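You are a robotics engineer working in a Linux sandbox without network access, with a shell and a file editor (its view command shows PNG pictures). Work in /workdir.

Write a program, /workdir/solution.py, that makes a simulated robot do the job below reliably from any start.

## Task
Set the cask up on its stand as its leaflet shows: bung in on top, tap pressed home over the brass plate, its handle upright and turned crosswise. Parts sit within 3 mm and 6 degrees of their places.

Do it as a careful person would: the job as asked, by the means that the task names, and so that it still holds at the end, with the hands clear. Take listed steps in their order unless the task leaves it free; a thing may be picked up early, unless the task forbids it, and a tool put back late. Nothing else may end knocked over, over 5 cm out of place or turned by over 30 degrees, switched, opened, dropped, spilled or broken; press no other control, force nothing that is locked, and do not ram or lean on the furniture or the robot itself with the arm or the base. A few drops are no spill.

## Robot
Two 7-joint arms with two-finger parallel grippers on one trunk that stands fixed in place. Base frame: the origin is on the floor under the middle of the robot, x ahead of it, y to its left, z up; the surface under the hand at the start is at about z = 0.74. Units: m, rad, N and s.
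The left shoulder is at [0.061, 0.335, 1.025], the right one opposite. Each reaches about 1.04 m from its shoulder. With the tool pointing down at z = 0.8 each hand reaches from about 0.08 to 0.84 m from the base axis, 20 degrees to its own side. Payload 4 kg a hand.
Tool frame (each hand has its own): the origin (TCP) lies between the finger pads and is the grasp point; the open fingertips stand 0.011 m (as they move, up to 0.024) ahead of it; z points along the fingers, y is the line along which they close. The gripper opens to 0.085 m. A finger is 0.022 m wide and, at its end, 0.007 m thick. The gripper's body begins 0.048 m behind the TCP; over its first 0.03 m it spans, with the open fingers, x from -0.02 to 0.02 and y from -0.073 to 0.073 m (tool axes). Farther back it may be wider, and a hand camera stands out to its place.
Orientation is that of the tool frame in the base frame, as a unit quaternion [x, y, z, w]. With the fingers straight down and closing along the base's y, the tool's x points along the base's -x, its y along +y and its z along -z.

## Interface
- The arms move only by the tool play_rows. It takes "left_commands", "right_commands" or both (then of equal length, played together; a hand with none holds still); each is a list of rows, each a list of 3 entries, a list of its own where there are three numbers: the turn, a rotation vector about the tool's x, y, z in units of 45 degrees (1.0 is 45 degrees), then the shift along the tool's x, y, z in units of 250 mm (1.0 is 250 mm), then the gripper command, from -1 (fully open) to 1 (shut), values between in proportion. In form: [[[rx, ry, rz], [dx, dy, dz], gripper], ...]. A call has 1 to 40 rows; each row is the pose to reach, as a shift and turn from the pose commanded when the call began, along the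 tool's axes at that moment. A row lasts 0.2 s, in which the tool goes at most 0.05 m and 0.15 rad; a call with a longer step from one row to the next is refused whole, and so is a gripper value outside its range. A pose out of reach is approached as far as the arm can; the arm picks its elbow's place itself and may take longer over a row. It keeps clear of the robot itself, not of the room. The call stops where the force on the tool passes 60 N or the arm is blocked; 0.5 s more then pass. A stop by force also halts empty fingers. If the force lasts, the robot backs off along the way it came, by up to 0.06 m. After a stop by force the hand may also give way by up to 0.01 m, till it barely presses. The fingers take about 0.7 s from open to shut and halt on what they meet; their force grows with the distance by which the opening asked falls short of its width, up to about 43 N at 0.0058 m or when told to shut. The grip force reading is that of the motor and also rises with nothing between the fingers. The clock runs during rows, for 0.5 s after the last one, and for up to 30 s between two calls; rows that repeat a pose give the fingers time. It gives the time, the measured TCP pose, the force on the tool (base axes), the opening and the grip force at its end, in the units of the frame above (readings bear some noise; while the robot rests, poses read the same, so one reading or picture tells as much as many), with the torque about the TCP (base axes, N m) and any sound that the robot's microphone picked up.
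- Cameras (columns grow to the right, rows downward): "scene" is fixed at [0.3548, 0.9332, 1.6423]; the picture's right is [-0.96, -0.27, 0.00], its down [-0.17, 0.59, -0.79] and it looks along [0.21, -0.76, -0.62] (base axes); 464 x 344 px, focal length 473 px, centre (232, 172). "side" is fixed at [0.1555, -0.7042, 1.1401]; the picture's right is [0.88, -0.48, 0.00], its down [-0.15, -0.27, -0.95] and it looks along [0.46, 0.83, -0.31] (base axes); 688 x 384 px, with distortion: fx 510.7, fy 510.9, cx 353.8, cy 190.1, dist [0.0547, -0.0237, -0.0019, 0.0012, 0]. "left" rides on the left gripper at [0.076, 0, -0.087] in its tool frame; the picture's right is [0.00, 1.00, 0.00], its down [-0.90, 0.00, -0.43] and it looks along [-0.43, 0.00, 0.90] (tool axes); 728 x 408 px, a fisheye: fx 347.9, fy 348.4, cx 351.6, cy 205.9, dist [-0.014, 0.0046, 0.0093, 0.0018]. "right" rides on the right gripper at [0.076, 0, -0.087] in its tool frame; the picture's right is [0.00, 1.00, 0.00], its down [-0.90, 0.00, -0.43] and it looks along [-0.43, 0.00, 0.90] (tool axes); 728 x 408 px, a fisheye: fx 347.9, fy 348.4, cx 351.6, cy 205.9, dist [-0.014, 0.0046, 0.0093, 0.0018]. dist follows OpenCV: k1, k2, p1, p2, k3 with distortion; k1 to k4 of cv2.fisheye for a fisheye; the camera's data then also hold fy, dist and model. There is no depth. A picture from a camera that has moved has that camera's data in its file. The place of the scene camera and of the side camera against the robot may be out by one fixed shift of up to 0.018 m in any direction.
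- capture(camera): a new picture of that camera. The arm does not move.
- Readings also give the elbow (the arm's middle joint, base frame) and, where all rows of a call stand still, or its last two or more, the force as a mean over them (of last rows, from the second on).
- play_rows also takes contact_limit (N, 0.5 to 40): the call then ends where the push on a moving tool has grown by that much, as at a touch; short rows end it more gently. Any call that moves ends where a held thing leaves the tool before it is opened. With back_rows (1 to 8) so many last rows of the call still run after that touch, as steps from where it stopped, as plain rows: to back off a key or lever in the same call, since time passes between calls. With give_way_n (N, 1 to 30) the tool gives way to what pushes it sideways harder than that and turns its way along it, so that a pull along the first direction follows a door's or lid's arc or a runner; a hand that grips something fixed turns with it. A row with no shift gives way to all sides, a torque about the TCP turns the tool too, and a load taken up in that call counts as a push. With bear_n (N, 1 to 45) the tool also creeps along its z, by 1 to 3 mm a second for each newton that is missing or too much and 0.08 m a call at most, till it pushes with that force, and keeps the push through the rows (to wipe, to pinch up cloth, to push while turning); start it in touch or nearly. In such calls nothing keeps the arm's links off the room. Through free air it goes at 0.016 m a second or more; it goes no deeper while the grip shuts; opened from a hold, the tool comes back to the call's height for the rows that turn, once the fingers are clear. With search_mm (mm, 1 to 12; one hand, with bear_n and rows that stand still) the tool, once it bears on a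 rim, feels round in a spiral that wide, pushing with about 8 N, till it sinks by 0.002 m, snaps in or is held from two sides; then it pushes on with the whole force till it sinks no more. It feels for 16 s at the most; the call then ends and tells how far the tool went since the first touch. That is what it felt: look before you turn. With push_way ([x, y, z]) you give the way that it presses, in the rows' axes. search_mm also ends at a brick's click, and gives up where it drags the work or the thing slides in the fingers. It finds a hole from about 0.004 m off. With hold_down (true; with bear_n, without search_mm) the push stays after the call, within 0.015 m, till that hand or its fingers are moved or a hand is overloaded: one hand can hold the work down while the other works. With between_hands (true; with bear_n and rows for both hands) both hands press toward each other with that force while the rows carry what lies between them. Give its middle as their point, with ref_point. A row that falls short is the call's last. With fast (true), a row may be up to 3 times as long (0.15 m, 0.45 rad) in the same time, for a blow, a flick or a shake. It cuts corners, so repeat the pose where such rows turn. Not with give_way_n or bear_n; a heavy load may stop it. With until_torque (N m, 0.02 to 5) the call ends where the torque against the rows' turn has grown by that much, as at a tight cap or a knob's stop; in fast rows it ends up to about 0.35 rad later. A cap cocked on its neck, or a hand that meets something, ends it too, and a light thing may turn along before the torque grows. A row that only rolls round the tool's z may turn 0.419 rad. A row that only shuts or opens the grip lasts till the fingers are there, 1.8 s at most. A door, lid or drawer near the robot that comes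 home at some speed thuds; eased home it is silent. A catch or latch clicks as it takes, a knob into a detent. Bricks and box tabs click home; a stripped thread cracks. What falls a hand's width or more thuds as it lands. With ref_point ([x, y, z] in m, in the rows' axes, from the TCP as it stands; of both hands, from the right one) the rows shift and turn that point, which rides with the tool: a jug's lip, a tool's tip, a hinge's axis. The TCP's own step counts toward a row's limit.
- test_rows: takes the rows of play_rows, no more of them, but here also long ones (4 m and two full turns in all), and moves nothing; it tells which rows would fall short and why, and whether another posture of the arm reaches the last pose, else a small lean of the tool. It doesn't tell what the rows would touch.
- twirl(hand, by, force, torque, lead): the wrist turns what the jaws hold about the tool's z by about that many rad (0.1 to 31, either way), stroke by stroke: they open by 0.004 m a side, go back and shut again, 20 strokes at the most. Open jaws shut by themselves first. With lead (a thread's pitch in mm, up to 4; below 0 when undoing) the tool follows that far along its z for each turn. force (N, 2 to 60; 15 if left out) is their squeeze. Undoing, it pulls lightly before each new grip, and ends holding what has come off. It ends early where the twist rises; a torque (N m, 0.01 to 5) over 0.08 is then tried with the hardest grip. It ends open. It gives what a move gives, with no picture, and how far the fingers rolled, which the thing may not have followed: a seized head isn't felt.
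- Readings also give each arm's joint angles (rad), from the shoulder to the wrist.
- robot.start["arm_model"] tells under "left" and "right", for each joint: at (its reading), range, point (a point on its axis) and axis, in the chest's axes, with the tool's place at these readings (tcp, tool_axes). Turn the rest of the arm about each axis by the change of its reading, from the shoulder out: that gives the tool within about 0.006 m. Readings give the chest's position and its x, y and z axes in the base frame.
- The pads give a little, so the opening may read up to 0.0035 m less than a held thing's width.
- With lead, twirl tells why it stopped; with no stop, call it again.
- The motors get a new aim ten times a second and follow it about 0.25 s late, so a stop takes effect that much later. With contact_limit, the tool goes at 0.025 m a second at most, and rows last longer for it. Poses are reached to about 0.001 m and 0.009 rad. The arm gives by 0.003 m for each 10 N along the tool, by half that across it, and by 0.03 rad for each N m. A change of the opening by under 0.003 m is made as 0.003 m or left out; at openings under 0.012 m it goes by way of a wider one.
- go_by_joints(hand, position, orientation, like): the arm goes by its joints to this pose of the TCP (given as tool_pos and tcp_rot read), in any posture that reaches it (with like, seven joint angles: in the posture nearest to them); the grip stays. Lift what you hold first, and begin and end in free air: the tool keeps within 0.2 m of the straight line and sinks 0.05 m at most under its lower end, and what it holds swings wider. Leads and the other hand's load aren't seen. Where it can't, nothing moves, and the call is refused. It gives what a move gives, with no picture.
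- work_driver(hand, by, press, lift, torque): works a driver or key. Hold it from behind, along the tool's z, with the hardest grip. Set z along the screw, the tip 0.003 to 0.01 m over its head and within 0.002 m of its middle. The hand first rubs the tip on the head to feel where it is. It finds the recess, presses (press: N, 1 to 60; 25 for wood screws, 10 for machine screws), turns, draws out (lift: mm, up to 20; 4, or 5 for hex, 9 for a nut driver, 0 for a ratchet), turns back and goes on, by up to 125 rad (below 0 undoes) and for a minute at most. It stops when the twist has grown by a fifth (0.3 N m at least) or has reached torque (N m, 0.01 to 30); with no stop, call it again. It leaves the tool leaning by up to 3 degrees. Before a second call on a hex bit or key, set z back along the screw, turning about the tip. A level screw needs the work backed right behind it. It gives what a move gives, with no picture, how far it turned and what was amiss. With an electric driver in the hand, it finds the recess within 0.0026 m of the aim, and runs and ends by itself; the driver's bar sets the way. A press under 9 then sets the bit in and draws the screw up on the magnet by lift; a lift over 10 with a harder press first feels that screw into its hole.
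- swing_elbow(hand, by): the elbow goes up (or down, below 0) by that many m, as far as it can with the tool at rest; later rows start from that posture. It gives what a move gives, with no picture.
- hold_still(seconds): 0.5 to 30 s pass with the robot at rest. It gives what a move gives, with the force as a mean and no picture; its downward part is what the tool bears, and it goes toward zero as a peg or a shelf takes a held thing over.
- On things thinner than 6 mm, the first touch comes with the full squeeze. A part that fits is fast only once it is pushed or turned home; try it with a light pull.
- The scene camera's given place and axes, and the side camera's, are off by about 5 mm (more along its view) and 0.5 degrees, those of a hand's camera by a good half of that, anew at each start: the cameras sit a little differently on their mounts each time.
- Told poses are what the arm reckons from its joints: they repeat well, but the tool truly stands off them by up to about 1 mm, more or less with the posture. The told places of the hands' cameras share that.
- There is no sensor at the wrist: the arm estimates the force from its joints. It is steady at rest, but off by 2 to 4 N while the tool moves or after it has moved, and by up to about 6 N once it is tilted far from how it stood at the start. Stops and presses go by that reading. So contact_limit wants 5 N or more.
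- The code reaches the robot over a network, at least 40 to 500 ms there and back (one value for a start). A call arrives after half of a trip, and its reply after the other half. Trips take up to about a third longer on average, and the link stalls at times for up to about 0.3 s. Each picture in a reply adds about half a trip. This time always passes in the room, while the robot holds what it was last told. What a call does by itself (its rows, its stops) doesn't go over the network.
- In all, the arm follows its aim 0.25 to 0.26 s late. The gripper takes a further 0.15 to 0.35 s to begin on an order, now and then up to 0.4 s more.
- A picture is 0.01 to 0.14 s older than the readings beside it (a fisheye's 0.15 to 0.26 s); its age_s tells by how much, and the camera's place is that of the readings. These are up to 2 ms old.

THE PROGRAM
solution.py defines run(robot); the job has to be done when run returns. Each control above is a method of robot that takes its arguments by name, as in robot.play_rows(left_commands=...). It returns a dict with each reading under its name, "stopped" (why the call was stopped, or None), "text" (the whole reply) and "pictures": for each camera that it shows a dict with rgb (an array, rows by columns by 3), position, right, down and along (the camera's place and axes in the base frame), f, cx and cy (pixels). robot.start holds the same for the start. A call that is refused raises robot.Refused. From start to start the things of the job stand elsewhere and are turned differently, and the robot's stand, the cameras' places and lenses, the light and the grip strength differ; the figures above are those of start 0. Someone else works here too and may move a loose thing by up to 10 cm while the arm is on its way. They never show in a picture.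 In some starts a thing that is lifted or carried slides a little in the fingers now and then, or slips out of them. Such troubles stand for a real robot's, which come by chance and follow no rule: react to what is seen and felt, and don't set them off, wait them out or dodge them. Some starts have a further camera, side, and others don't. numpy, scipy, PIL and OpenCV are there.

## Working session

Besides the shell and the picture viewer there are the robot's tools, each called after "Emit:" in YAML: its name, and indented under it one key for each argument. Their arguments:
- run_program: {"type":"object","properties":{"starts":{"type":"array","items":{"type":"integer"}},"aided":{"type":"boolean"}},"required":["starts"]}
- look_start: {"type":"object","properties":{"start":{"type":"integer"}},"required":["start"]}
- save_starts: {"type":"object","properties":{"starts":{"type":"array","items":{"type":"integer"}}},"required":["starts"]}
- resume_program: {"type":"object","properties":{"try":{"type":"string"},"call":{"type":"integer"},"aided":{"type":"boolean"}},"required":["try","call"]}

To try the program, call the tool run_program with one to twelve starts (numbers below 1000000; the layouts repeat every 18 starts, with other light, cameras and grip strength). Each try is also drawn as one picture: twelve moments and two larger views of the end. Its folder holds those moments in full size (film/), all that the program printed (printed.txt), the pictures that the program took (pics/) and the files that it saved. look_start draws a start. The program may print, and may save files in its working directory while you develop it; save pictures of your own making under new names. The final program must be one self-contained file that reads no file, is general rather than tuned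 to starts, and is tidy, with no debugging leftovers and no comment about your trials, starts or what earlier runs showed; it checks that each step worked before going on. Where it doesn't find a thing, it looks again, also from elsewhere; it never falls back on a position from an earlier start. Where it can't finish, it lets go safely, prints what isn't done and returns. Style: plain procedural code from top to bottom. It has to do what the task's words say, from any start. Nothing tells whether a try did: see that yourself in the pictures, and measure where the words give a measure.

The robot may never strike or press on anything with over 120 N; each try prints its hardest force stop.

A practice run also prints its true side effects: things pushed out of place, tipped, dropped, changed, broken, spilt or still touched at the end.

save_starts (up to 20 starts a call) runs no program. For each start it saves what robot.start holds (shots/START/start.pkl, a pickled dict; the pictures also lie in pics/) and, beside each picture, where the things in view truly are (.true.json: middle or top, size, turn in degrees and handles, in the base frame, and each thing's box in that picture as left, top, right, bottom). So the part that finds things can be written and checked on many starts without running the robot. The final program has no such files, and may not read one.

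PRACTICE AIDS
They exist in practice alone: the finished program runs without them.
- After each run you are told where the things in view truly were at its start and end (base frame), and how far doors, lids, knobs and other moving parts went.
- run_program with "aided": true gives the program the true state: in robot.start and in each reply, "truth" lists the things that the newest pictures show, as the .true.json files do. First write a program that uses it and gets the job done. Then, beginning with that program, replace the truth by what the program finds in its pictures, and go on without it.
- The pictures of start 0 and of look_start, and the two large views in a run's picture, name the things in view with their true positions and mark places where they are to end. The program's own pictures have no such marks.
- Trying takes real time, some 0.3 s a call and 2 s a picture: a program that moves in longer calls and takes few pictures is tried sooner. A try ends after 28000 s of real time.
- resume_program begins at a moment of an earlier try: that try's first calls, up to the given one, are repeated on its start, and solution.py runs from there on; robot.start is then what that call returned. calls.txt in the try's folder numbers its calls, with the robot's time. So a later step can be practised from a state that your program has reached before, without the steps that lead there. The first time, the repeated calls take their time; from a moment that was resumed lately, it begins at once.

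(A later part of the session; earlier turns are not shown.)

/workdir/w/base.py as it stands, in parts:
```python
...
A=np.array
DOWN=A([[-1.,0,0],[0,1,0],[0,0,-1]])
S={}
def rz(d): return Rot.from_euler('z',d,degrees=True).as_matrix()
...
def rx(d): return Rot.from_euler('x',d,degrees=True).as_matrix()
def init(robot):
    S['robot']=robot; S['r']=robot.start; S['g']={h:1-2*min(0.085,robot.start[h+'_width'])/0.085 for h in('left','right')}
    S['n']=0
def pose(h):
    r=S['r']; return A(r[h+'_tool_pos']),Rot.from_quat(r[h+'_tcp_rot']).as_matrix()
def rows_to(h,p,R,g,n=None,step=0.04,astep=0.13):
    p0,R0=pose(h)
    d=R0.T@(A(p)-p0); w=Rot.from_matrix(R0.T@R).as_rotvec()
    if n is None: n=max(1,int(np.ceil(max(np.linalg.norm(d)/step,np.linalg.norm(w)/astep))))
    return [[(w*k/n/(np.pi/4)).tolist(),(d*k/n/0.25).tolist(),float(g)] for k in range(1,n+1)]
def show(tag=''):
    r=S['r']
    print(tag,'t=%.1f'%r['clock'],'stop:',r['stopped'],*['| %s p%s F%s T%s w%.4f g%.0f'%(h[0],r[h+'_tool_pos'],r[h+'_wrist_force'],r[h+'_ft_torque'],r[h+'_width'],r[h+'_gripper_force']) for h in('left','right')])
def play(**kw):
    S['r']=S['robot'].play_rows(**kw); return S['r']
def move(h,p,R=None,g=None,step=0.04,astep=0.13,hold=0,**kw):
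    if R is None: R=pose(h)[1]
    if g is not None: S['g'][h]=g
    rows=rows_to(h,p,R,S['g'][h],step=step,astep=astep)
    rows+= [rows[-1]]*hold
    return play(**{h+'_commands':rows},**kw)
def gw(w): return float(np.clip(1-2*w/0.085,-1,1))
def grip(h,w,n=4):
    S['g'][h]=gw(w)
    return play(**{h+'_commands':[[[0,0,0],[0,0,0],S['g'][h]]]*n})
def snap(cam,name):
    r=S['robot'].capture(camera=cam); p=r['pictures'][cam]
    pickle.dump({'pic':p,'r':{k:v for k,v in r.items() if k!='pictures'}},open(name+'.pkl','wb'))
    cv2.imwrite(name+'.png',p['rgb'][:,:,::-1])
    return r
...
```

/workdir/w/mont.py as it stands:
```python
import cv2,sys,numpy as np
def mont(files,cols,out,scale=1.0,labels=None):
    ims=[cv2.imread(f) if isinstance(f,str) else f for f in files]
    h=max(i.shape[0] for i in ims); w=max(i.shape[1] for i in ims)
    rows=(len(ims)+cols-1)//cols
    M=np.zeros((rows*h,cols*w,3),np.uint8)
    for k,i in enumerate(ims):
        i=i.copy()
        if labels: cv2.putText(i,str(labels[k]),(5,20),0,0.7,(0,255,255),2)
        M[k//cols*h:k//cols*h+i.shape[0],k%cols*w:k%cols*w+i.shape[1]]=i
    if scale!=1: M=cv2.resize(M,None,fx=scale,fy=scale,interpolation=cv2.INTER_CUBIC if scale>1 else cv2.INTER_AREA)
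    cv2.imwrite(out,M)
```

View /workdir/w/m1.png

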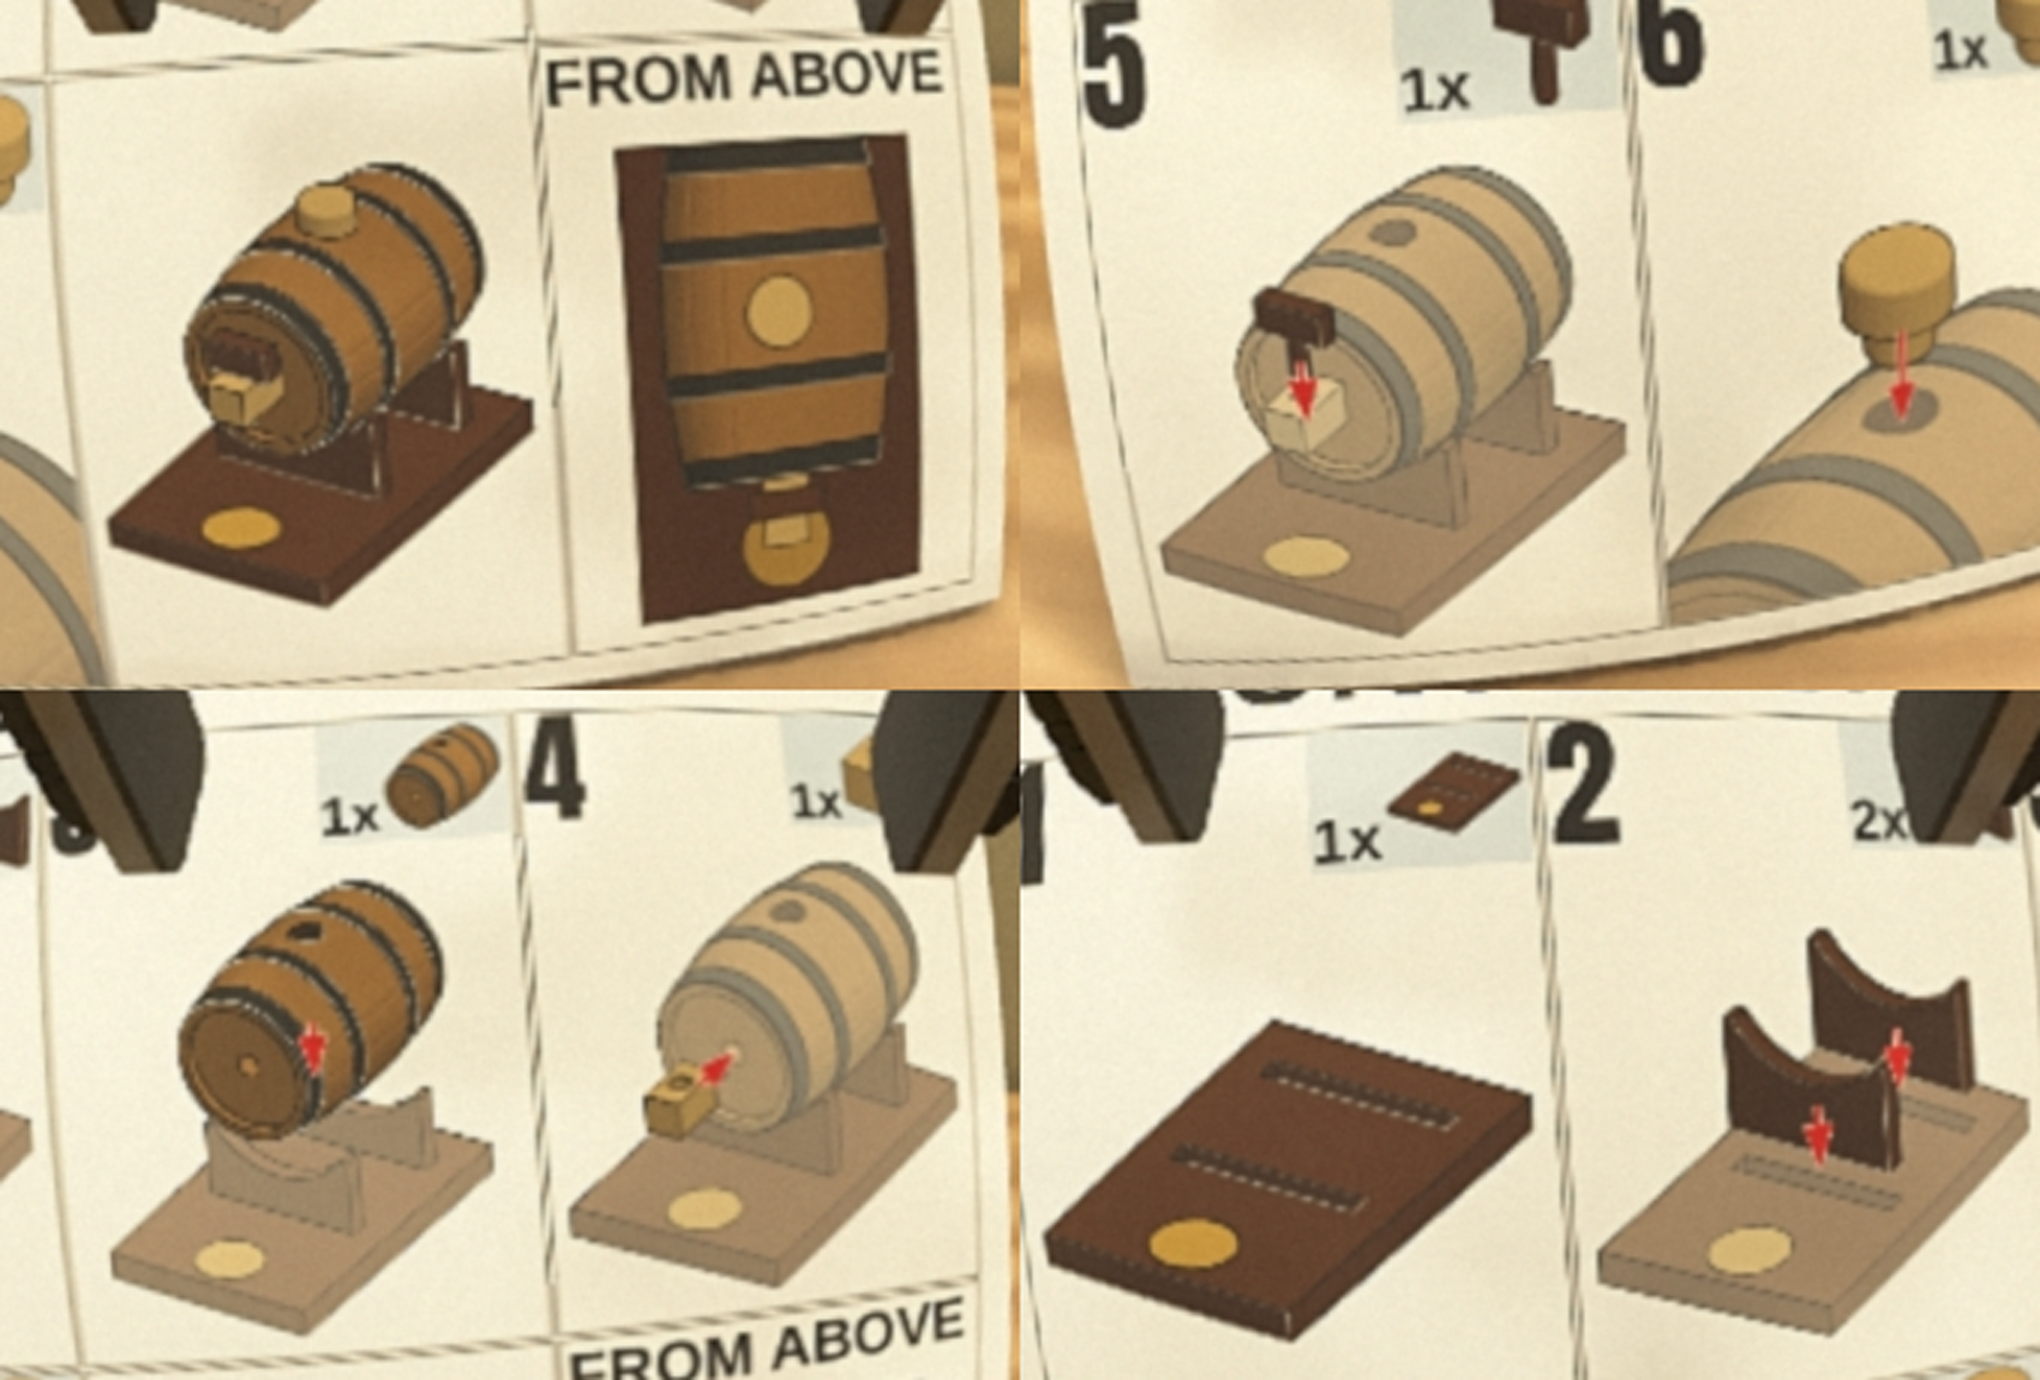

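View /workdir/runs/002_start7/film.png

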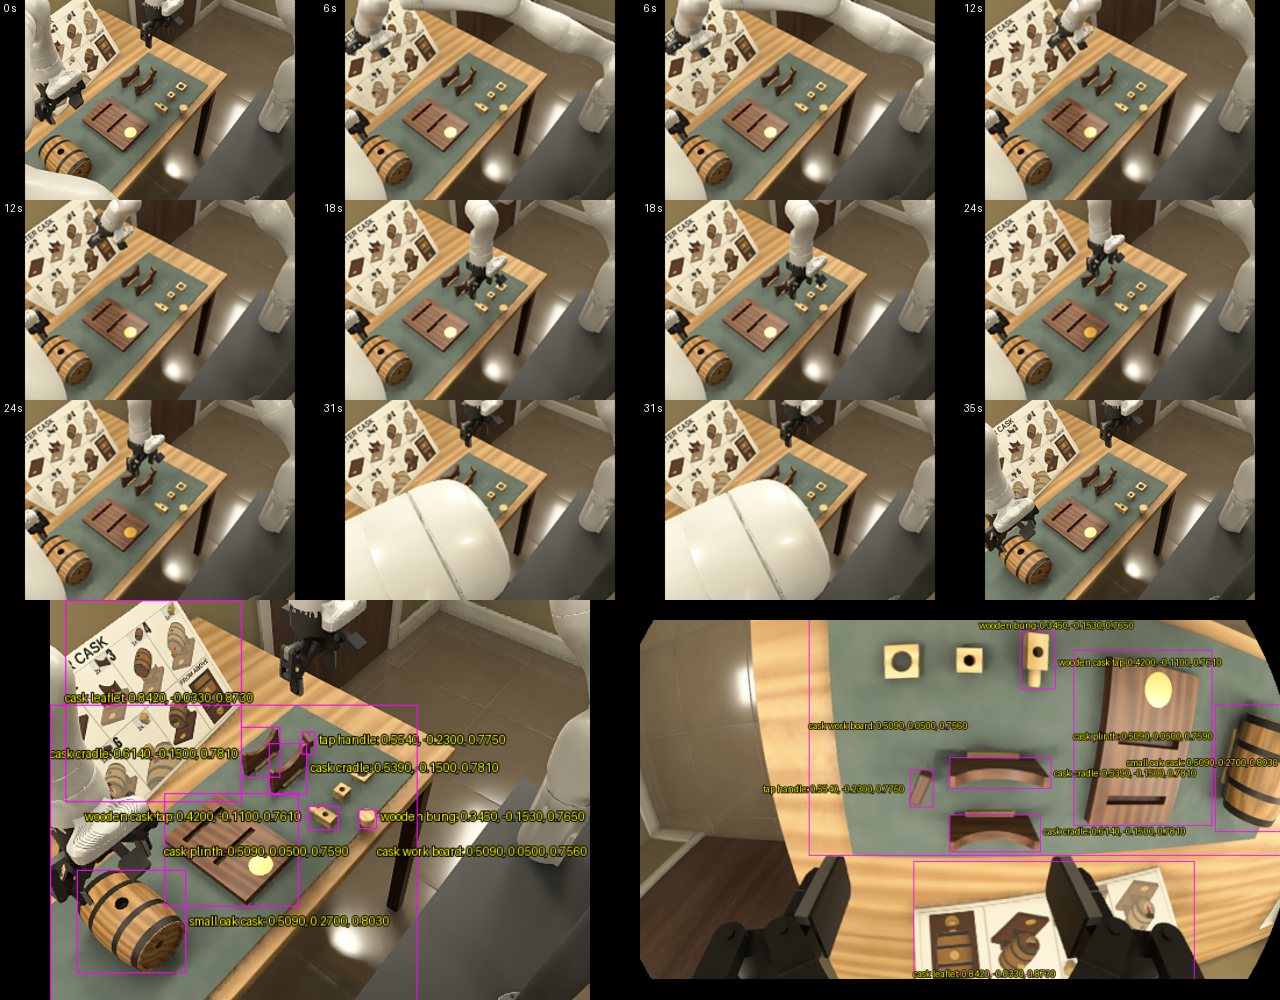

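```bash
cd /workdir; cat > w/cam.py <<'E'
import numpy as np, cv2, pickle
def load(f): return pickle.load(open(f,'rb'))['pic']
def axes(p):
    R=np.stack([p['right'],p['down'],p['along']],1); u,_,v=np.linalg.svd(R); return u@v
def project(p,X):
    c=(np.asarray(X,float)-p['position'])@axes(p)
    r=np.hypot(c[...,0],c[...,1])+1e-12; t=np.arctan2(r,c[...,2]); k=p['dist']
    td=t*(1+k[0]*t**2+k[1]*t**4+k[2]*t**6+k[3]*t**8)
    return np.stack([p['f']*td*c[...,0]/r+p['cx'],p['fy']*td*c[...,1]/r+p['cy']],-1)
def ortho(p,o,ex,ey,w,h,res):
    u,v=np.meshgrid((np.arange(w)-w/2)*res,(np.arange(h)-h/2)*res)
    X=np.asarray(o)+u[...,None]*np.asarray(ex)+v[...,None]*np.asarray(ey)
    q=project(p,X).astype(np.float32)
    im=cv2.remap(p['rgb'][:,:,::-1].copy(),q[...,0],q[...,1],cv2.INTER_CUBIC)
    return im
def grid(im,res,step=0.01):
    h,w=im.shape[:2]; im=im.copy(); ov=im.copy()
    for k in range(-40,41):
        c=(0,0,255) if k==0 else (255,255,0) if k%5==0 else (255,255,255)
        x=int(round(w/2+k*step/res)); y=int(round(h/2+k*step/res))
        cv2.line(ov,(x,0),(x,h),c,1); cv2.line(ov,(0,y),(w,y),c,1)
    return cv2.addWeighted(im,0.7,ov,0.3,0)
E
python3 -c "
import sys; sys.path.insert(0,'w')
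from mont import *; from cam import *
d='runs/002_start7/'
r=0.0004
a=grid(ortho(load(d+'plinth0.pkl'),[0.509,0.05,0.768],[0,1,0],[1,0,0],600,600,r),r)
r=0.00015
b=grid(ortho(load(d+'tap0.pkl'),[0.42,-0.11,0.772],[0,1,0],[1,0,0],600,600,r),r)
r=0.0003
c=grid(ortho(load(d+'cask0.pkl'),[0.509,0.27,0.856],[0,1,0],[1,0,0],600,600,r),r)
r=0.0002
e=grid(ortho(load(d+'cask1.pkl'),[0.434,0.27,0.803],[0,-1,0],[0,0,-1],600,600,r),r)
f=grid(ortho(load(d+'cradle0.pkl'),[0.533,-0.15,0.781],[0,-1,0],[0,0,-1],600,600,r),r)
r=0.00025
g=grid(ortho(load(d+'tap0.pkl'),[0.42,-0.21,0.772],[0,1,0],[1,0,0],600,600,r),r)
mont([a,b,c,e,f,g],3,'w/m1.png',1)
"
```

```text
(no output)
```

View /workdir/w/m1.png

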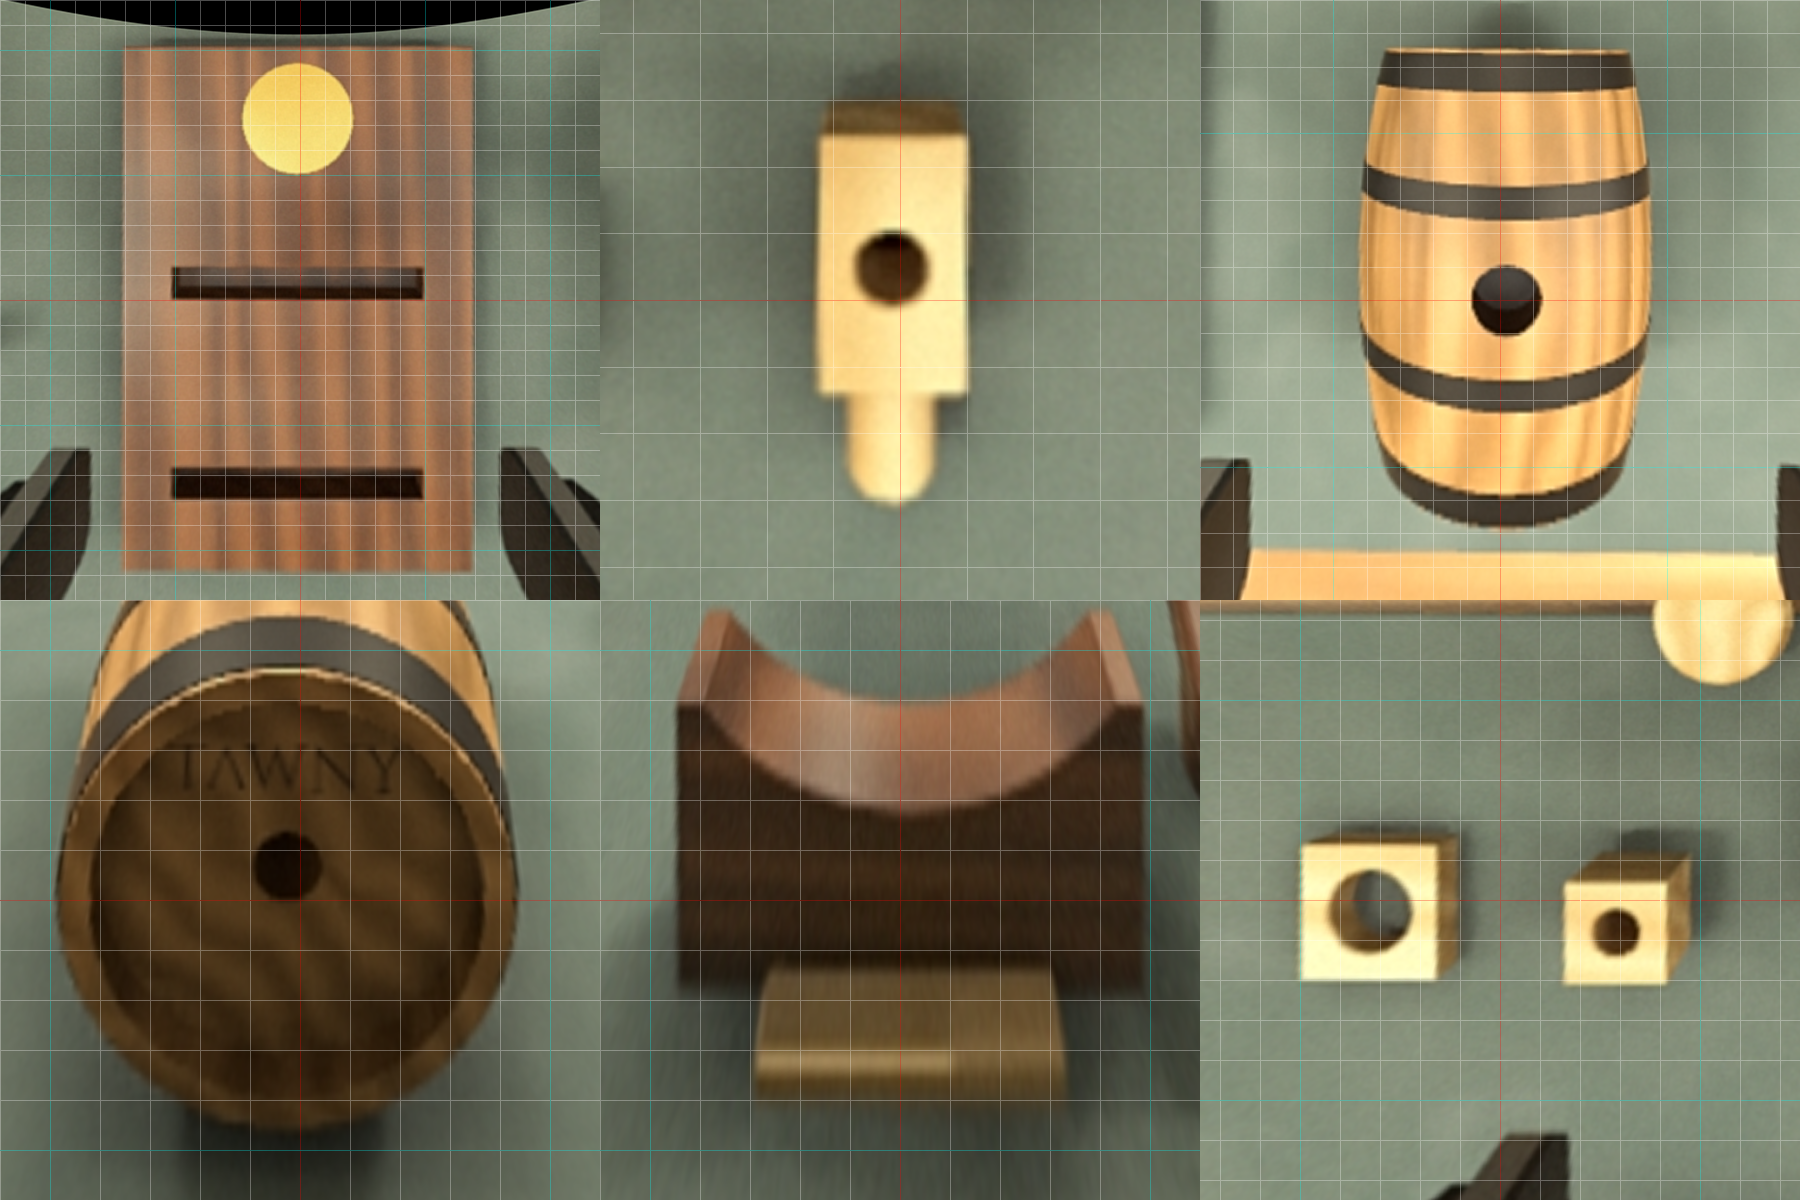

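```bash
cd /workdir; cat >> w/base.py <<'E'
def settle(h,p,R,n=3,tol=0.0003):
    for i in range(n):
        p0,R0=pose(h)
        e=np.linalg.norm(p0-p); a=np.linalg.norm(Rot.from_matrix(R0.T@R).as_rotvec())
        if e<tol and a<0.003: break
        move(h,p,R)
    p0,R0=pose(h); print('   settle',i,np.round((p0-p)*1000,2),np.round(Rot.from_matrix(R0@R.T).as_rotvec()*57.3,2))
def truth(cam='scene'):
    r=S['robot'].capture(camera=cam); T={}
    for t in r['truth']: T.setdefault(t['name'],[]).append(t)
    return T
def tell(cam='scene',only=None):
    T=truth(cam)
    print('   TRUTH',[(k.split()[-1],t['centre'],t['yaw'],t['tilt']) for k in T for t in T[k] if 'board' not in k and 'leaflet' not in k and (only is None or only in k)])
    return T
def both(pl,Rl,pr,Rr,step=0.04,astep=0.13,**kw):
    n=max(len(rows_to('left',pl,Rl,0,step=step,astep=astep)),len(rows_to('right',pr,Rr,0,step=step,astep=astep)))
    return play(left_commands=rows_to('left',pl,Rl,S['g']['left'],n),right_commands=rows_to('right',pr,Rr,S['g']['right'],n),**kw)
def tail():
    print('   TEXT',[l for l in S['r']['text'].split('\n') if not l.startswith(('left_','right_','chest','clock'))])
E
cat > w/e2.py <<'E'
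def run(robot):
    init(robot)
    T={}
    for t in robot.start['truth']: T.setdefault(t['name'],[]).append(t)
    B=A(T['cask plinth'][0]['centre'])
    move('left',[0.45,0.38,1.05],DOWN)
    h='right'; R=rz(-90)@DOWN
    for i,(yaw,dx,dy) in enumerate([(0,-0.02,0),(0,0.05,0.03),(-90,0,0),(-45,0,0),(-170,0,0)]):
        move(h,[B[0]+dx,B[1]+dy,0.9],rz(yaw)@DOWN,hold=1); snap(h,'pl%d'%i)
    cr=sorted([A(t['centre']) for t in T['cask cradle']],key=lambda c:-c[0])
    for k,(c,sx) in enumerate(zip(cr,(0.07,-0.01))):
        move(h,[c[0],c[1],0.88],R,g=gw(0.04),hold=1); snap(h,'c%d_a'%k)
        p=A([c[0],c[1],0.75+0.040])
        move(h,p,R,step=0.02); settle(h,p,R); show('at'); snap(h,'c%d_b'%k)
        grip(h,0,3); show('gripped'); tail(); snap(h,'c%d_c'%k)
        move(h,p+[0,0,0.085],R,step=0.02); show('lifted'); snap(h,'c%d_d'%k)
        q=A([B[0]+sx,B[1],0.768+0.040+0.004])
        move(h,[q[0],q[1],p[2]+0.085],R); move(h,q,R,step=0.02); settle(h,q,R); show('over'); snap(h,'c%d_e'%k); tell(h,'cradle')
        move(h,q-[0,0,0.022],R,step=0.002,contact_limit=8); show('down'); tail()
        play(right_commands=[[[0,0,0],[0,0,0],1]]*4,bear_n=15,search_mm=3); show('search'); tail()
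        snap(h,'c%d_f'%k)
        grip(h,0.04,3); show('open')
        move(h,[q[0],q[1],0.89],R,step=0.02); snap(h,'c%d_g'%k); tell(h)
    c=A(T['small oak cask'][0]['centre'])
    Rr=rx(40)@rz(-90)@DOWN; Rl=rx(-40)@rz(90)@DOWN
    S['g']={'left':gw(0.05),'right':gw(0.05)}
    both(c+[0,0.1,0.15],Rl,c+[0,-0.1,0.15],Rr); show('above'); snap('left','k0l'); snap('right','k0r')
    both(c+[0,0.085,0.01],Rl,c+[0,-0.085,0.01],Rr,step=0.02); show('beside'); snap('left','k1l'); snap('right','k1r')
    print(S['r']['text'])
E
cat w/base.py w/e2.py > solution.py
```

```text
(no output)
```

Emit:
run_program:
  starts: [7]
  aided: true

```text
start 7: the program ran to its end; ended at 90 s after 67 calls; force stops 0; side effects: none; picture: runs/003_start7/film.png
truly, at the start (base frame, m): cask cradle middle [0.539, -0.15, 0.781], turned -90.0 degrees; cask cradle middle [0.614, -0.15, 0.781], turned -90.0 degrees; small oak cask middle [0.509, 0.27, 0.803], turned -90.0 degrees; tap handle middle [0.554, -0.23, 0.775], turned 157.0 degrees; wooden bung middle [0.345, -0.153, 0.765], turned 37.0 degrees; wooden cask tap middle [0.42, -0.11, 0.761], turned -90.0 degrees; cask plinth middle [0.509, 0.05, 0.759], turned -90.0 degrees; cask work board middle [0.509, 0.05, 0.756], turned -90.0 degrees; cask leaflet middle [0.842, -0.033, 0.873], turned -81.0 degrees
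truly, at the end (base frame, m): cask cradle middle [0.497, 0.054, 0.786], turned -90.0 degrees; cask cradle middle [0.577, 0.054, 0.786], turned -90.0 degrees; small oak cask middle [0.509, 0.27, 0.803], turned -90.0 degrees; tap handle middle [0.554, -0.23, 0.775], turned 157.0 degrees; wooden bung middle [0.345, -0.153, 0.765], turned 37.0 degrees; wooden cask tap middle [0.42, -0.11, 0.761], turned -90.0 degrees; cask plinth middle [0.507, 0.054, 0.759], turned -90.0 degrees; cask work board middle [0.509, 0.05, 0.756], turned -90.0 degrees; cask leaflet middle [0.842, -0.033, 0.873], turned -81.0 degrees
2.793]", "stopped in row 6 (right hand): the force on the tool changed by as much as was asked; the commanded pose now lies on the row's line, as far along as the tool got"]
search t=80.4 stop: stopped in row 4 (right hand): it sank and bears again, or is held from two sides; the commanded pose is now the measured one | l p[0.4497, 0.3795, 1.0499] F[0.0, 0.8, 0.0] T[-0.09, 0.09, 0.06] w0.0852 g0 | r p[0.4966, 0.0539, 0.7951] F[0.7, -1.4, -1.3] T[0.17, 0.35, 0.1] w0.0120 g43
   TEXT ["right joints allow a turn about the tool's z of: [4.538, -2.793]", 'the right tool went since the first touch: [-0.0025, 0.0029, -0.0131]', 'stopped in row 4 (right hand): it sank and bears again, or is held from two sides; the commanded pose is now the measured one']
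open t=82.2 stop: None | l p[0.4497, 0.3796, 1.0499] F[0.0, 0.8, -0.2] T[-0.1, 0.09, 0.06] w0.0852 g0 | r p[0.4966, 0.0539, 0.7952] F[1.2, -1.0, -1.7] T[0.17, 0.39, 0.1] w0.0399 g0
   TRUTH [('cradle', [0.497, 0.054, 0.786], -90.0, 0), ('cradle', [0.577, 0.054, 0.786], -90.0, 0), ('cask', [0.509, 0.27, 0.803], -90.0, 90), ('handle', [0.554, -0.23, 0.775], 157.0, 0), ('bung', [0.345, -0.153, 0.765], 37.0, 0), ('tap', [0.42, -0.11, 0.761], -90.0, 90), ('plinth', [0.507, 0.054, 0.759], -90.0, 0)]
above t=87.1 stop: None | l p[0.5091, 0.3701, 0.9531] F[-0.3, -0.5, -1.0] T[0.08, -0.03, 0.16] w0.0504 g0 | r p[0.509, 0.1704, 0.9526] F[0.6, -3.0, -1.0] T[0.17, 0.14, 0.1] w0.0501 g0
beside t=89.4 stop: None | l p[0.5096, 0.3547, 0.8122] F[-1.6, -1.8, -1.1] T[0.16, -0.25, 0.26] w0.0504 g0 | r p[0.5097, 0.1853, 0.8128] F[1.4, -1.3, -1.6] T[0.03, 0.06, 0.22] w0.0501 g0
clock: 89.4
left_tool_pos: [0.5096, 0.3547, 0.8122]
left_tcp_rot: [-0.663, 0.666, -0.243, -0.241]
left_wrist_force: [-1.6, -1.8, -1.1]
left_ft_torque: [0.16, -0.25, 0.26]
left_width: 0.0504
left_gripper_force: 0.1
left_joint angles: [-0.817, 0.953, -0.593, 1.644, -0.213, 0.929, 2.101]
left_elbow: [0.2889, 0.5831, 1.2719]
right_tool_pos: [0.5097, 0.1853, 0.8128]
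right_tcp_rot: [0.664, 0.664, 0.244, -0.243]
right_wrist_force: [1.4, -1.3, -1.6]
right_ft_torque: [0.03, 0.06, 0.22]
right_width: 0.0501
right_gripper_force: 0.0
right_joint angles: [0.223, 1.07, -0.737, 1.454, 0.08, 0.36, 0.998]
right_elbow: [0.42, -0.2561, 1.23]
left joints allow a turn about the tool's z of: [2.094, -5.934]
right joints allow a turn about the tool's z of: [4.887, -2.793]
chest position: [0.0001, -0.0001, 1.0249]
chest axes: [[1.0, 0.0, 0.0], [0.0, 1.0, -0.0001], [0.0, 0.0001, 1.0]]
```

```bash
cd /workdir; cat > w/pr.sh <<'E'
#!/bin/bash
# print a run's output, compactly
d=$(ls -d /workdir/runs/$1*)
sed -e "s/\"[a-z]* joints allow a turn[^\"]*\",\? \?//g" -e 's/; the commanded pose[^|]*//' -e '/TEXT \[\]/d' $d/printed.txt
E
chmod +x w/pr.sh; w/pr.sh 003 | sed 's/| l [^|]*//' | head -36 | cut -c1-260; python3 -c "
import sys; sys.path.insert(0,'w')
from mont import *
d='runs/003_start7/'
mont([d+f'{i}.png' for i in ('c0_a','c0_c','c0_e','c1_f','k0l','k1r')],2,'w/m1.png',1)
"
```

```text
   settle 2 [-0.2  0.7 -0.4] [0.16 0.16 0.16]
at t=22.0 stop: None | r p[0.6138, -0.1493, 0.7896] F[0.6, -0.1, -1.3] T[-0.08, 0.11, 0.17] w0.0399 g0
gripped t=24.0 stop: None | r p[0.614, -0.1494, 0.7899] F[0.7, 0.1, -1.2] T[-0.13, 0.09, 0.22] w0.0120 g44
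lifted t=25.7 stop: None | r p[0.6137, -0.1506, 0.8759] F[0.1, -1.8, -2.0] T[0.3, 0.2, 0.01] w0.0120 g44
   settle 2 [-0.3  0.  -0.1] [-0.24 -0.08 -0.  ]
over t=31.1 stop: None | r p[0.5787, 0.05, 0.8119] F[-0.9, -0.9, -1.2] T[0.07, 0.16, 0.03] w0.0120 g44
   TRUTH [('cradle', [0.539, -0.15, 0.781], -90.0, 0), ('cradle', [0.579, 0.05, 0.803], -90.0, 0)]
down t=34.0 stop: None | r p[0.5793, 0.0503, 0.7948] F[-1.1, -1.0, 3.9] T[0.03, 0.4, 0.23] w0.0120 g43
search t=50.8 stop: None | r p[0.5763, 0.051, 0.7946] F[4.2, -9.7, 7.4] T[0.58, 0.12, 0.08] w0.0120 g44
   TEXT ['the right tool went since the first touch: [-0.0033, 0.0007, -0.0002]']
open t=53.0 stop: None | r p[0.5764, 0.0509, 0.7946] F[0.8, -2.5, -1.6] T[0.38, 0.22, 0.2] w0.0399 g0
   TRUTH [('cradle', [0.539, -0.15, 0.781], -90.0, 0), ('cradle', [0.577, 0.051, 0.786], -90.0, 0), ('cask', [0.509, 0.27, 0.803], -90.0, 90), ('handle', [0.554, -0.23, 0.775], 157.0, 0), ('bung', [0.345, -0.153, 0.765], 37.0, 0), ('tap', [0.42, -0.11, 0.761],
   settle 2 [0.  0.2 0.2] [ 0.24 -0.41  0.32]
at t=60.9 stop: None | r p[0.539, -0.1498, 0.7902] F[1.8, -0.5, -1.1] T[0.2, 0.34, 0.18] w0.0399 g0
gripped t=62.7 stop: None | r p[0.539, -0.1498, 0.7902] F[2.2, -1.0, -0.7] T[0.26, 0.38, 0.18] w0.0120 g45
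lifted t=64.3 stop: None | r p[0.539, -0.1498, 0.8748] F[-0.5, -1.2, -3.1] T[0.18, 0.01, 0.05] w0.0120 g44
   settle 2 [-0.3  0.7  0.9] [0.32 0.16 0.32]
over t=69.8 stop: None | r p[0.4987, 0.0507, 0.8129] F[0.6, -0.5, -2.5] T[0.11, 0.21, 0.11] w0.0120 g44
   TRUTH [('cradle', [0.499, 0.051, 0.804], -90.0, 0), ('cradle', [0.577, 0.051, 0.786], -90.0, 0)]
down t=71.8 stop: stopped in row 6 (right hand): the force on the tool changed by as much as was asked| r p[0.4991, 0.0509, 0.8082] F[0.7, -0.4, -1.4] T[0.14, 0.28, 0.14] w0.0120 g44
   TEXT ["stopped in row 6 (right hand): the force on the tool changed by as much as was asked
search t=80.4 stop: stopped in row 4 (right hand): it sank and bears again, or is held from two sides| r p[0.4966, 0.0539, 0.7951] F[0.7, -1.4, -1.3] T[0.17, 0.35, 0.1] w0.0120 g43
   TEXT ['the right tool went since the first touch: [-0.0025, 0.0029, -0.0131]', 'stopped in row 4 (right hand): it sank and bears again, or is held from two sides
open t=82.2 stop: None | r p[0.4966, 0.0539, 0.7952] F[1.2, -1.0, -1.7] T[0.17, 0.39, 0.1] w0.0399 g0
   TRUTH [('cradle', [0.497, 0.054, 0.786], -90.0, 0), ('cradle', [0.577, 0.054, 0.786], -90.0, 0), ('cask', [0.509, 0.27, 0.803], -90.0, 90), ('handle', [0.554, -0.23, 0.775], 157.0, 0), ('bung', [0.345, -0.153, 0.765], 37.0, 0), ('tap', [0.42, -0.11, 0.761],
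above t=87.1 stop: None | r p[0.509, 0.1704, 0.9526] F[0.6, -3.0, -1.0] T[0.17, 0.14, 0.1] w0.0501 g0
beside t=89.4 stop: None | r p[0.5097, 0.1853, 0.8128] F[1.4, -1.3, -1.6] T[0.03, 0.06, 0.22] w0.0501 g0
clock: 89.4
left_tool_pos: [0.5096, 0.3547, 0.8122]
left_tcp_rot: [-0.663, 0.666, -0.243, -0.241]
left_wrist_force: [-1.6, -1.8, -1.1]
left_ft_torque: [0.16, -0.25, 0.26]
left_width: 0.0504
left_gripper_force: 0.1
left_joint angles: [-0.817, 0.953, -0.593, 1.644, -0.213, 0.929, 2.101]
left_elbow: [0.2889, 0.5831, 1.2719]
```

View /workdir/w/m1.png

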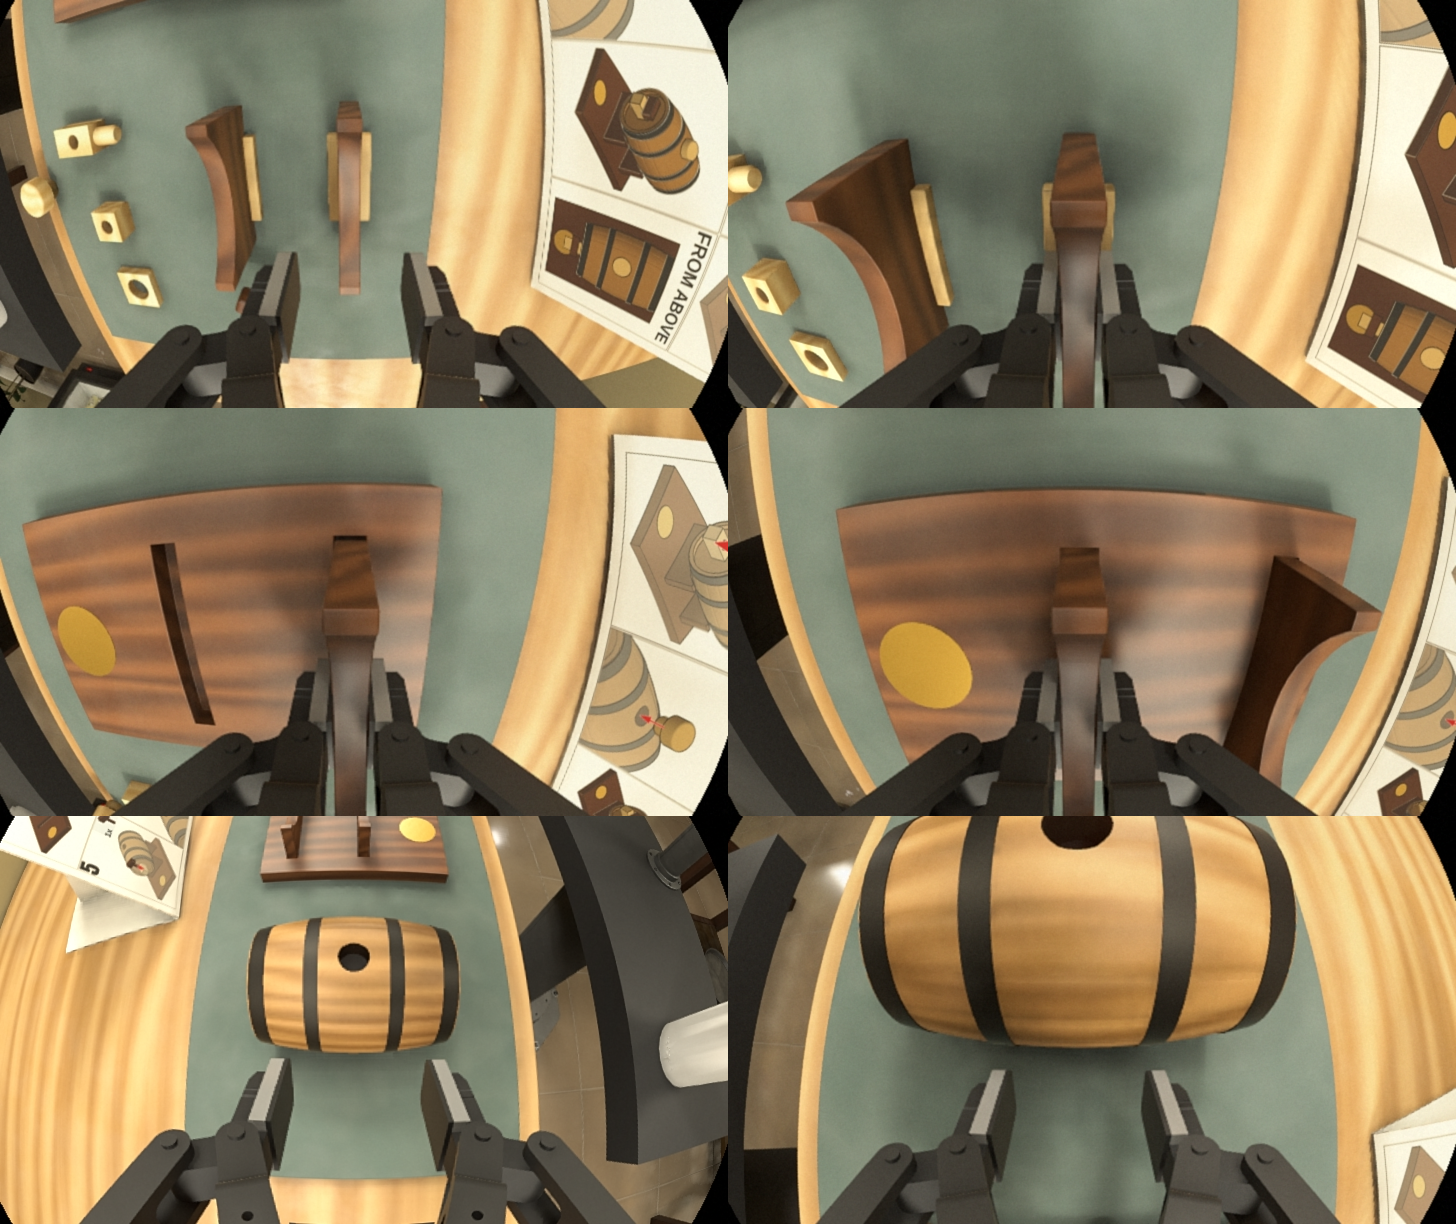

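```bash
cd /workdir; tail -4 runs/003_start7/calls.txt; cat > w/e3.py <<'E'
def run(robot):
    init(robot)
    c=A([0.509,0.27,0.803]); B=A([0.507,0.054,0.759])
    Rr=rx(40)@rz(-90)@DOWN; Rl=rx(-40)@rz(90)@DOWN
    h='right'
    def rep(tag):
        p,R=pose(h); print(tag,np.round((p-p0)*1000,2),np.round(Rot.from_matrix(R@R0.T).as_rotvec()*57.3,2),S['r'][h+'_wrist_force'])
    p0,R0=pose(h)
    for i in range(3):
        play(right_commands=[[[0,0,0],[0,0,0],S['g'][h]]]); rep('zero')
    for d in [0.0003]*5+[-0.0003]*5+[0.001,-0.001,0.001,-0.001]:
        play(right_commands=[[[0,0,0],(R0.T@A([d,0,0])/0.25).tolist(),S['g'][h]]]); rep('dx %.1f'%(d*1000))
    both(c+[0,0.072,0.006],Rl,c+[0,-0.072,0.006],Rr,step=0.02); show('near')
    z=lambda h,n:[[[0,0,0],[0,0,0],S['g'][h]]]*n
    pr,R=pose('right'); pl,_=pose('left')
    ref=(R.T@((pl+pr)/2-pr)).tolist()
    play(left_commands=z('left',10),right_commands=z('right',10),bear_n=15,between_hands=True,ref_point=ref); show('squeeze'); tail(); snap('right','k2r'); tell('right','cask')
    def carry(d,n,F=15):
        pr,R=pose('right'); pl,L=pose('left')
        ref=(R.T@((pl+pr)/2-pr)).tolist()
        play(left_commands=rows_to('left',pl+d,L,S['g']['left'],n),right_commands=rows_to('right',pr+d,R,S['g']['right'],n),bear_n=F,between_hands=True,ref_point=ref); show('carry'); tail()
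    carry(A([0,0,0.08]),8); snap('right','k3r'); tell('right','oak')
    S['r']=robot.hold_still(seconds=1); show('still')
    carry(A([B[0]+0.03-c[0],B[1]-c[1],0]),15); snap('right','k4r'); snap('left','k4l'); tell('right','oak'); snap('side','k4s')
E
cat w/base.py w/e3.py > solution.py
```

```text
64 87.2 s capture
65 89.4 s play_rows
66 89.4 s capture
67 89.5 s capture
```

Emit:
resume_program:
  try: "003_start7"
  call: 67
  aided: true

```text
start 7: the program ran to its end; ended at 113 s after 30 calls; force stops 0; side effects: cask barrel is still touched; picture: runs/004_start7/film.png
truly, at the start (base frame, m): cask cradle middle [0.539, -0.15, 0.781], turned -90.0 degrees; cask cradle middle [0.614, -0.15, 0.781], turned -90.0 degrees; small oak cask middle [0.509, 0.27, 0.803], turned -90.0 degrees; tap handle middle [0.554, -0.23, 0.775], turned 157.0 degrees; wooden bung middle [0.345, -0.153, 0.765], turned 37.0 degrees; wooden cask tap middle [0.42, -0.11, 0.761], turned -90.0 degrees; cask plinth middle [0.509, 0.05, 0.759], turned -90.0 degrees; cask work board middle [0.509, 0.05, 0.756], turned -90.0 degrees; cask leaflet middle [0.842, -0.033, 0.873], turned -81.0 degrees
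truly, at the end (base frame, m): cask cradle middle [0.484, 0.029, 0.787], turned -90.0 degrees; cask cradle middle [0.57, 0.029, 0.786], turned -91.0 degrees; small oak cask middle [0.526, 0.099, 0.845], turned -110.0 degrees; tap handle middle [0.554, -0.23, 0.775], turned 157.0 degrees; wooden bung middle [0.345, -0.153, 0.765], turned 37.0 degrees; wooden cask tap middle [0.42, -0.11, 0.761], turned -90.0 degrees; cask plinth middle [0.497, 0.03, 0.759], turned -90.0 degrees; cask work board middle [0.509, 0.05, 0.756], turned -90.0 degrees; cask leaflet middle [0.842, -0.033, 0.873], turned -81.0 degrees
0. 0. 0.] [1.3, -1.1, -1.5]
zero [-0.2  0.1 -0.2] [0. 0. 0.] [1.2, -1.1, -1.6]
dx 0.3 [-0.2  0.1 -0.2] [0. 0. 0.] [1.2, -1.1, -1.5]
dx 0.3 [ 0.3  0.5 -0.2] [0. 0. 0.] [2.1, -1.4, -1.5]
dx 0.3 [0.5 0.4 0.1] [0. 0. 0.] [2.1, -1.2, -1.2]
dx 0.3 [0.5 0.4 0.1] [0. 0. 0.] [2.1, -1.1, -1.3]
dx 0.3 [2.  0.2 0. ] [0. 0. 0.] [1.3, -1.1, 0.3]
dx -0.3 [ 1.9  0.2 -0.1] [0. 0. 0.] [1.6, -0.8, 0.5]
dx -0.3 [ 0.4  0.1 -0.1] [0. 0. 0.] [0.8, -1.1, -1.6]
dx -0.3 [0.6 0.1 0. ] [0. 0. 0.] [0.8, -1.1, -1.4]
dx -0.3 [ 0.6  0.1 -0.1] [0. 0. 0.] [1.0, -1.2, -1.4]
dx -0.3 [ 0.6  0.1 -0.1] [0. 0. 0.] [0.9, -1.1, -1.6]
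dx 1.0 [0.6 0.1 0. ] [0. 0. 0.] [0.8, -1.1, -1.2]
dx -1.0 [0.6 0.1 0. ] [0. 0. 0.] [0.7, -1.1, -1.6]
dx 1.0 [0.6 0.1 0. ] [0. 0. 0.] [0.9, -1.2, -1.2]
dx -1.0 [0.6 0.1 0. ] [0. 0. 0.] [0.8, -1.1, -1.4]
near t=103.0 stop: None | l p[0.5094, 0.3441, 0.8098] F[-1.7, 2.9, 0.3] T[0.3, -0.06, 0.23] w0.0504 g0 | r p[0.5086, 0.1957, 0.8094] F[0.4, -7.9, 0.4] T[0.16, 0.03, 0.3] w0.0501 g1
squeeze t=105.5 stop: None | l p[0.5094, 0.344, 0.8098] F[-1.5, 11.4, 1.6] T[0.34, 0.02, 0.07] w0.0507 g2 | r p[0.509, 0.196, 0.8094] F[-1.6, -18.6, 3.8] T[0.09, 0.07, 0.4] w0.0507 g5
   TEXT ["left joints allow a turn about the tool's z of: [2.094, -5.934]", "right joints allow a turn about the tool's z of: [4.887, -2.793]"]
   TRUTH [('cradle', [0.497, 0.054, 0.786], -90.0, 0), ('cradle', [0.577, 0.054, 0.786], -90.0, 0), ('cask', [0.509, 0.27, 0.803], -90.0, 90), ('tap', [0.42, -0.11, 0.761], -90.0, 90), ('plinth', [0.507, 0.054, 0.759], -90.0, 0)]
carry t=107.8 stop: None | l p[0.5102, 0.3446, 0.888] F[-1.1, 14.1, -4.0] T[0.04, -0.26, -0.09] w0.0507 g2 | r p[0.5104, 0.1964, 0.8837] F[0.5, -15.3, -5.7] T[-0.06, 0.18, 0.57] w0.0501 g1
   TEXT ["left joints allow a turn about the tool's z of: [2.269, -5.76]", "right joints allow a turn about the tool's z of: [4.712, -2.793]"]
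   TRUTH [('cask', [0.51, 0.271, 0.879], -90.0, 90)]
still t=109.5 stop: None | l p[0.5102, 0.3446, 0.8879] F[-1.1, 14.4, -4.2] T[0.0, -0.24, -0.11] w0.0507 g1 | r p[0.5104, 0.1964, 0.8836] F[0.7, -15.6, -5.9] T[-0.03, 0.2, 0.59] w0.0501 g1
carry t=113.1 stop: None | l p[0.539, 0.1351, 0.8972] F[0.5, 11.6, 7.4] T[0.01, -0.12, 0.01] w0.0495 g4 | r p[0.5342, -0.0213, 0.8854] F[0.2, -1.9, -1.7] T[0.15, -0.02, -0.01] w0.0501 g0
   TEXT ["left joints allow a turn about the tool's z of: [2.618, -5.411]", "right joints allow a turn about the tool's z of: [5.236, -2.618]"]
   TRUTH [('cask', [0.526, 0.099, 0.845], -110.0, 49)]
```

```bash
cd /workdir; ls runs/004_start7/film; python3 -c "
import sys; sys.path.insert(0,'w')
from mont import *
d='runs/004_start7/'
mont([d+f'{i}.png' for i in ('k2r','k3r','k4r','k4s')],2,'w/m1.png',0.9)
"
```

```text
00_0s.png
01_5s.png
02_18s.png
03_24s.png
04_51s.png
05_57s.png
06_68s.png
07_80s.png
08_93s.png
09_98s.png
10_110s.png
11_113s.png
```

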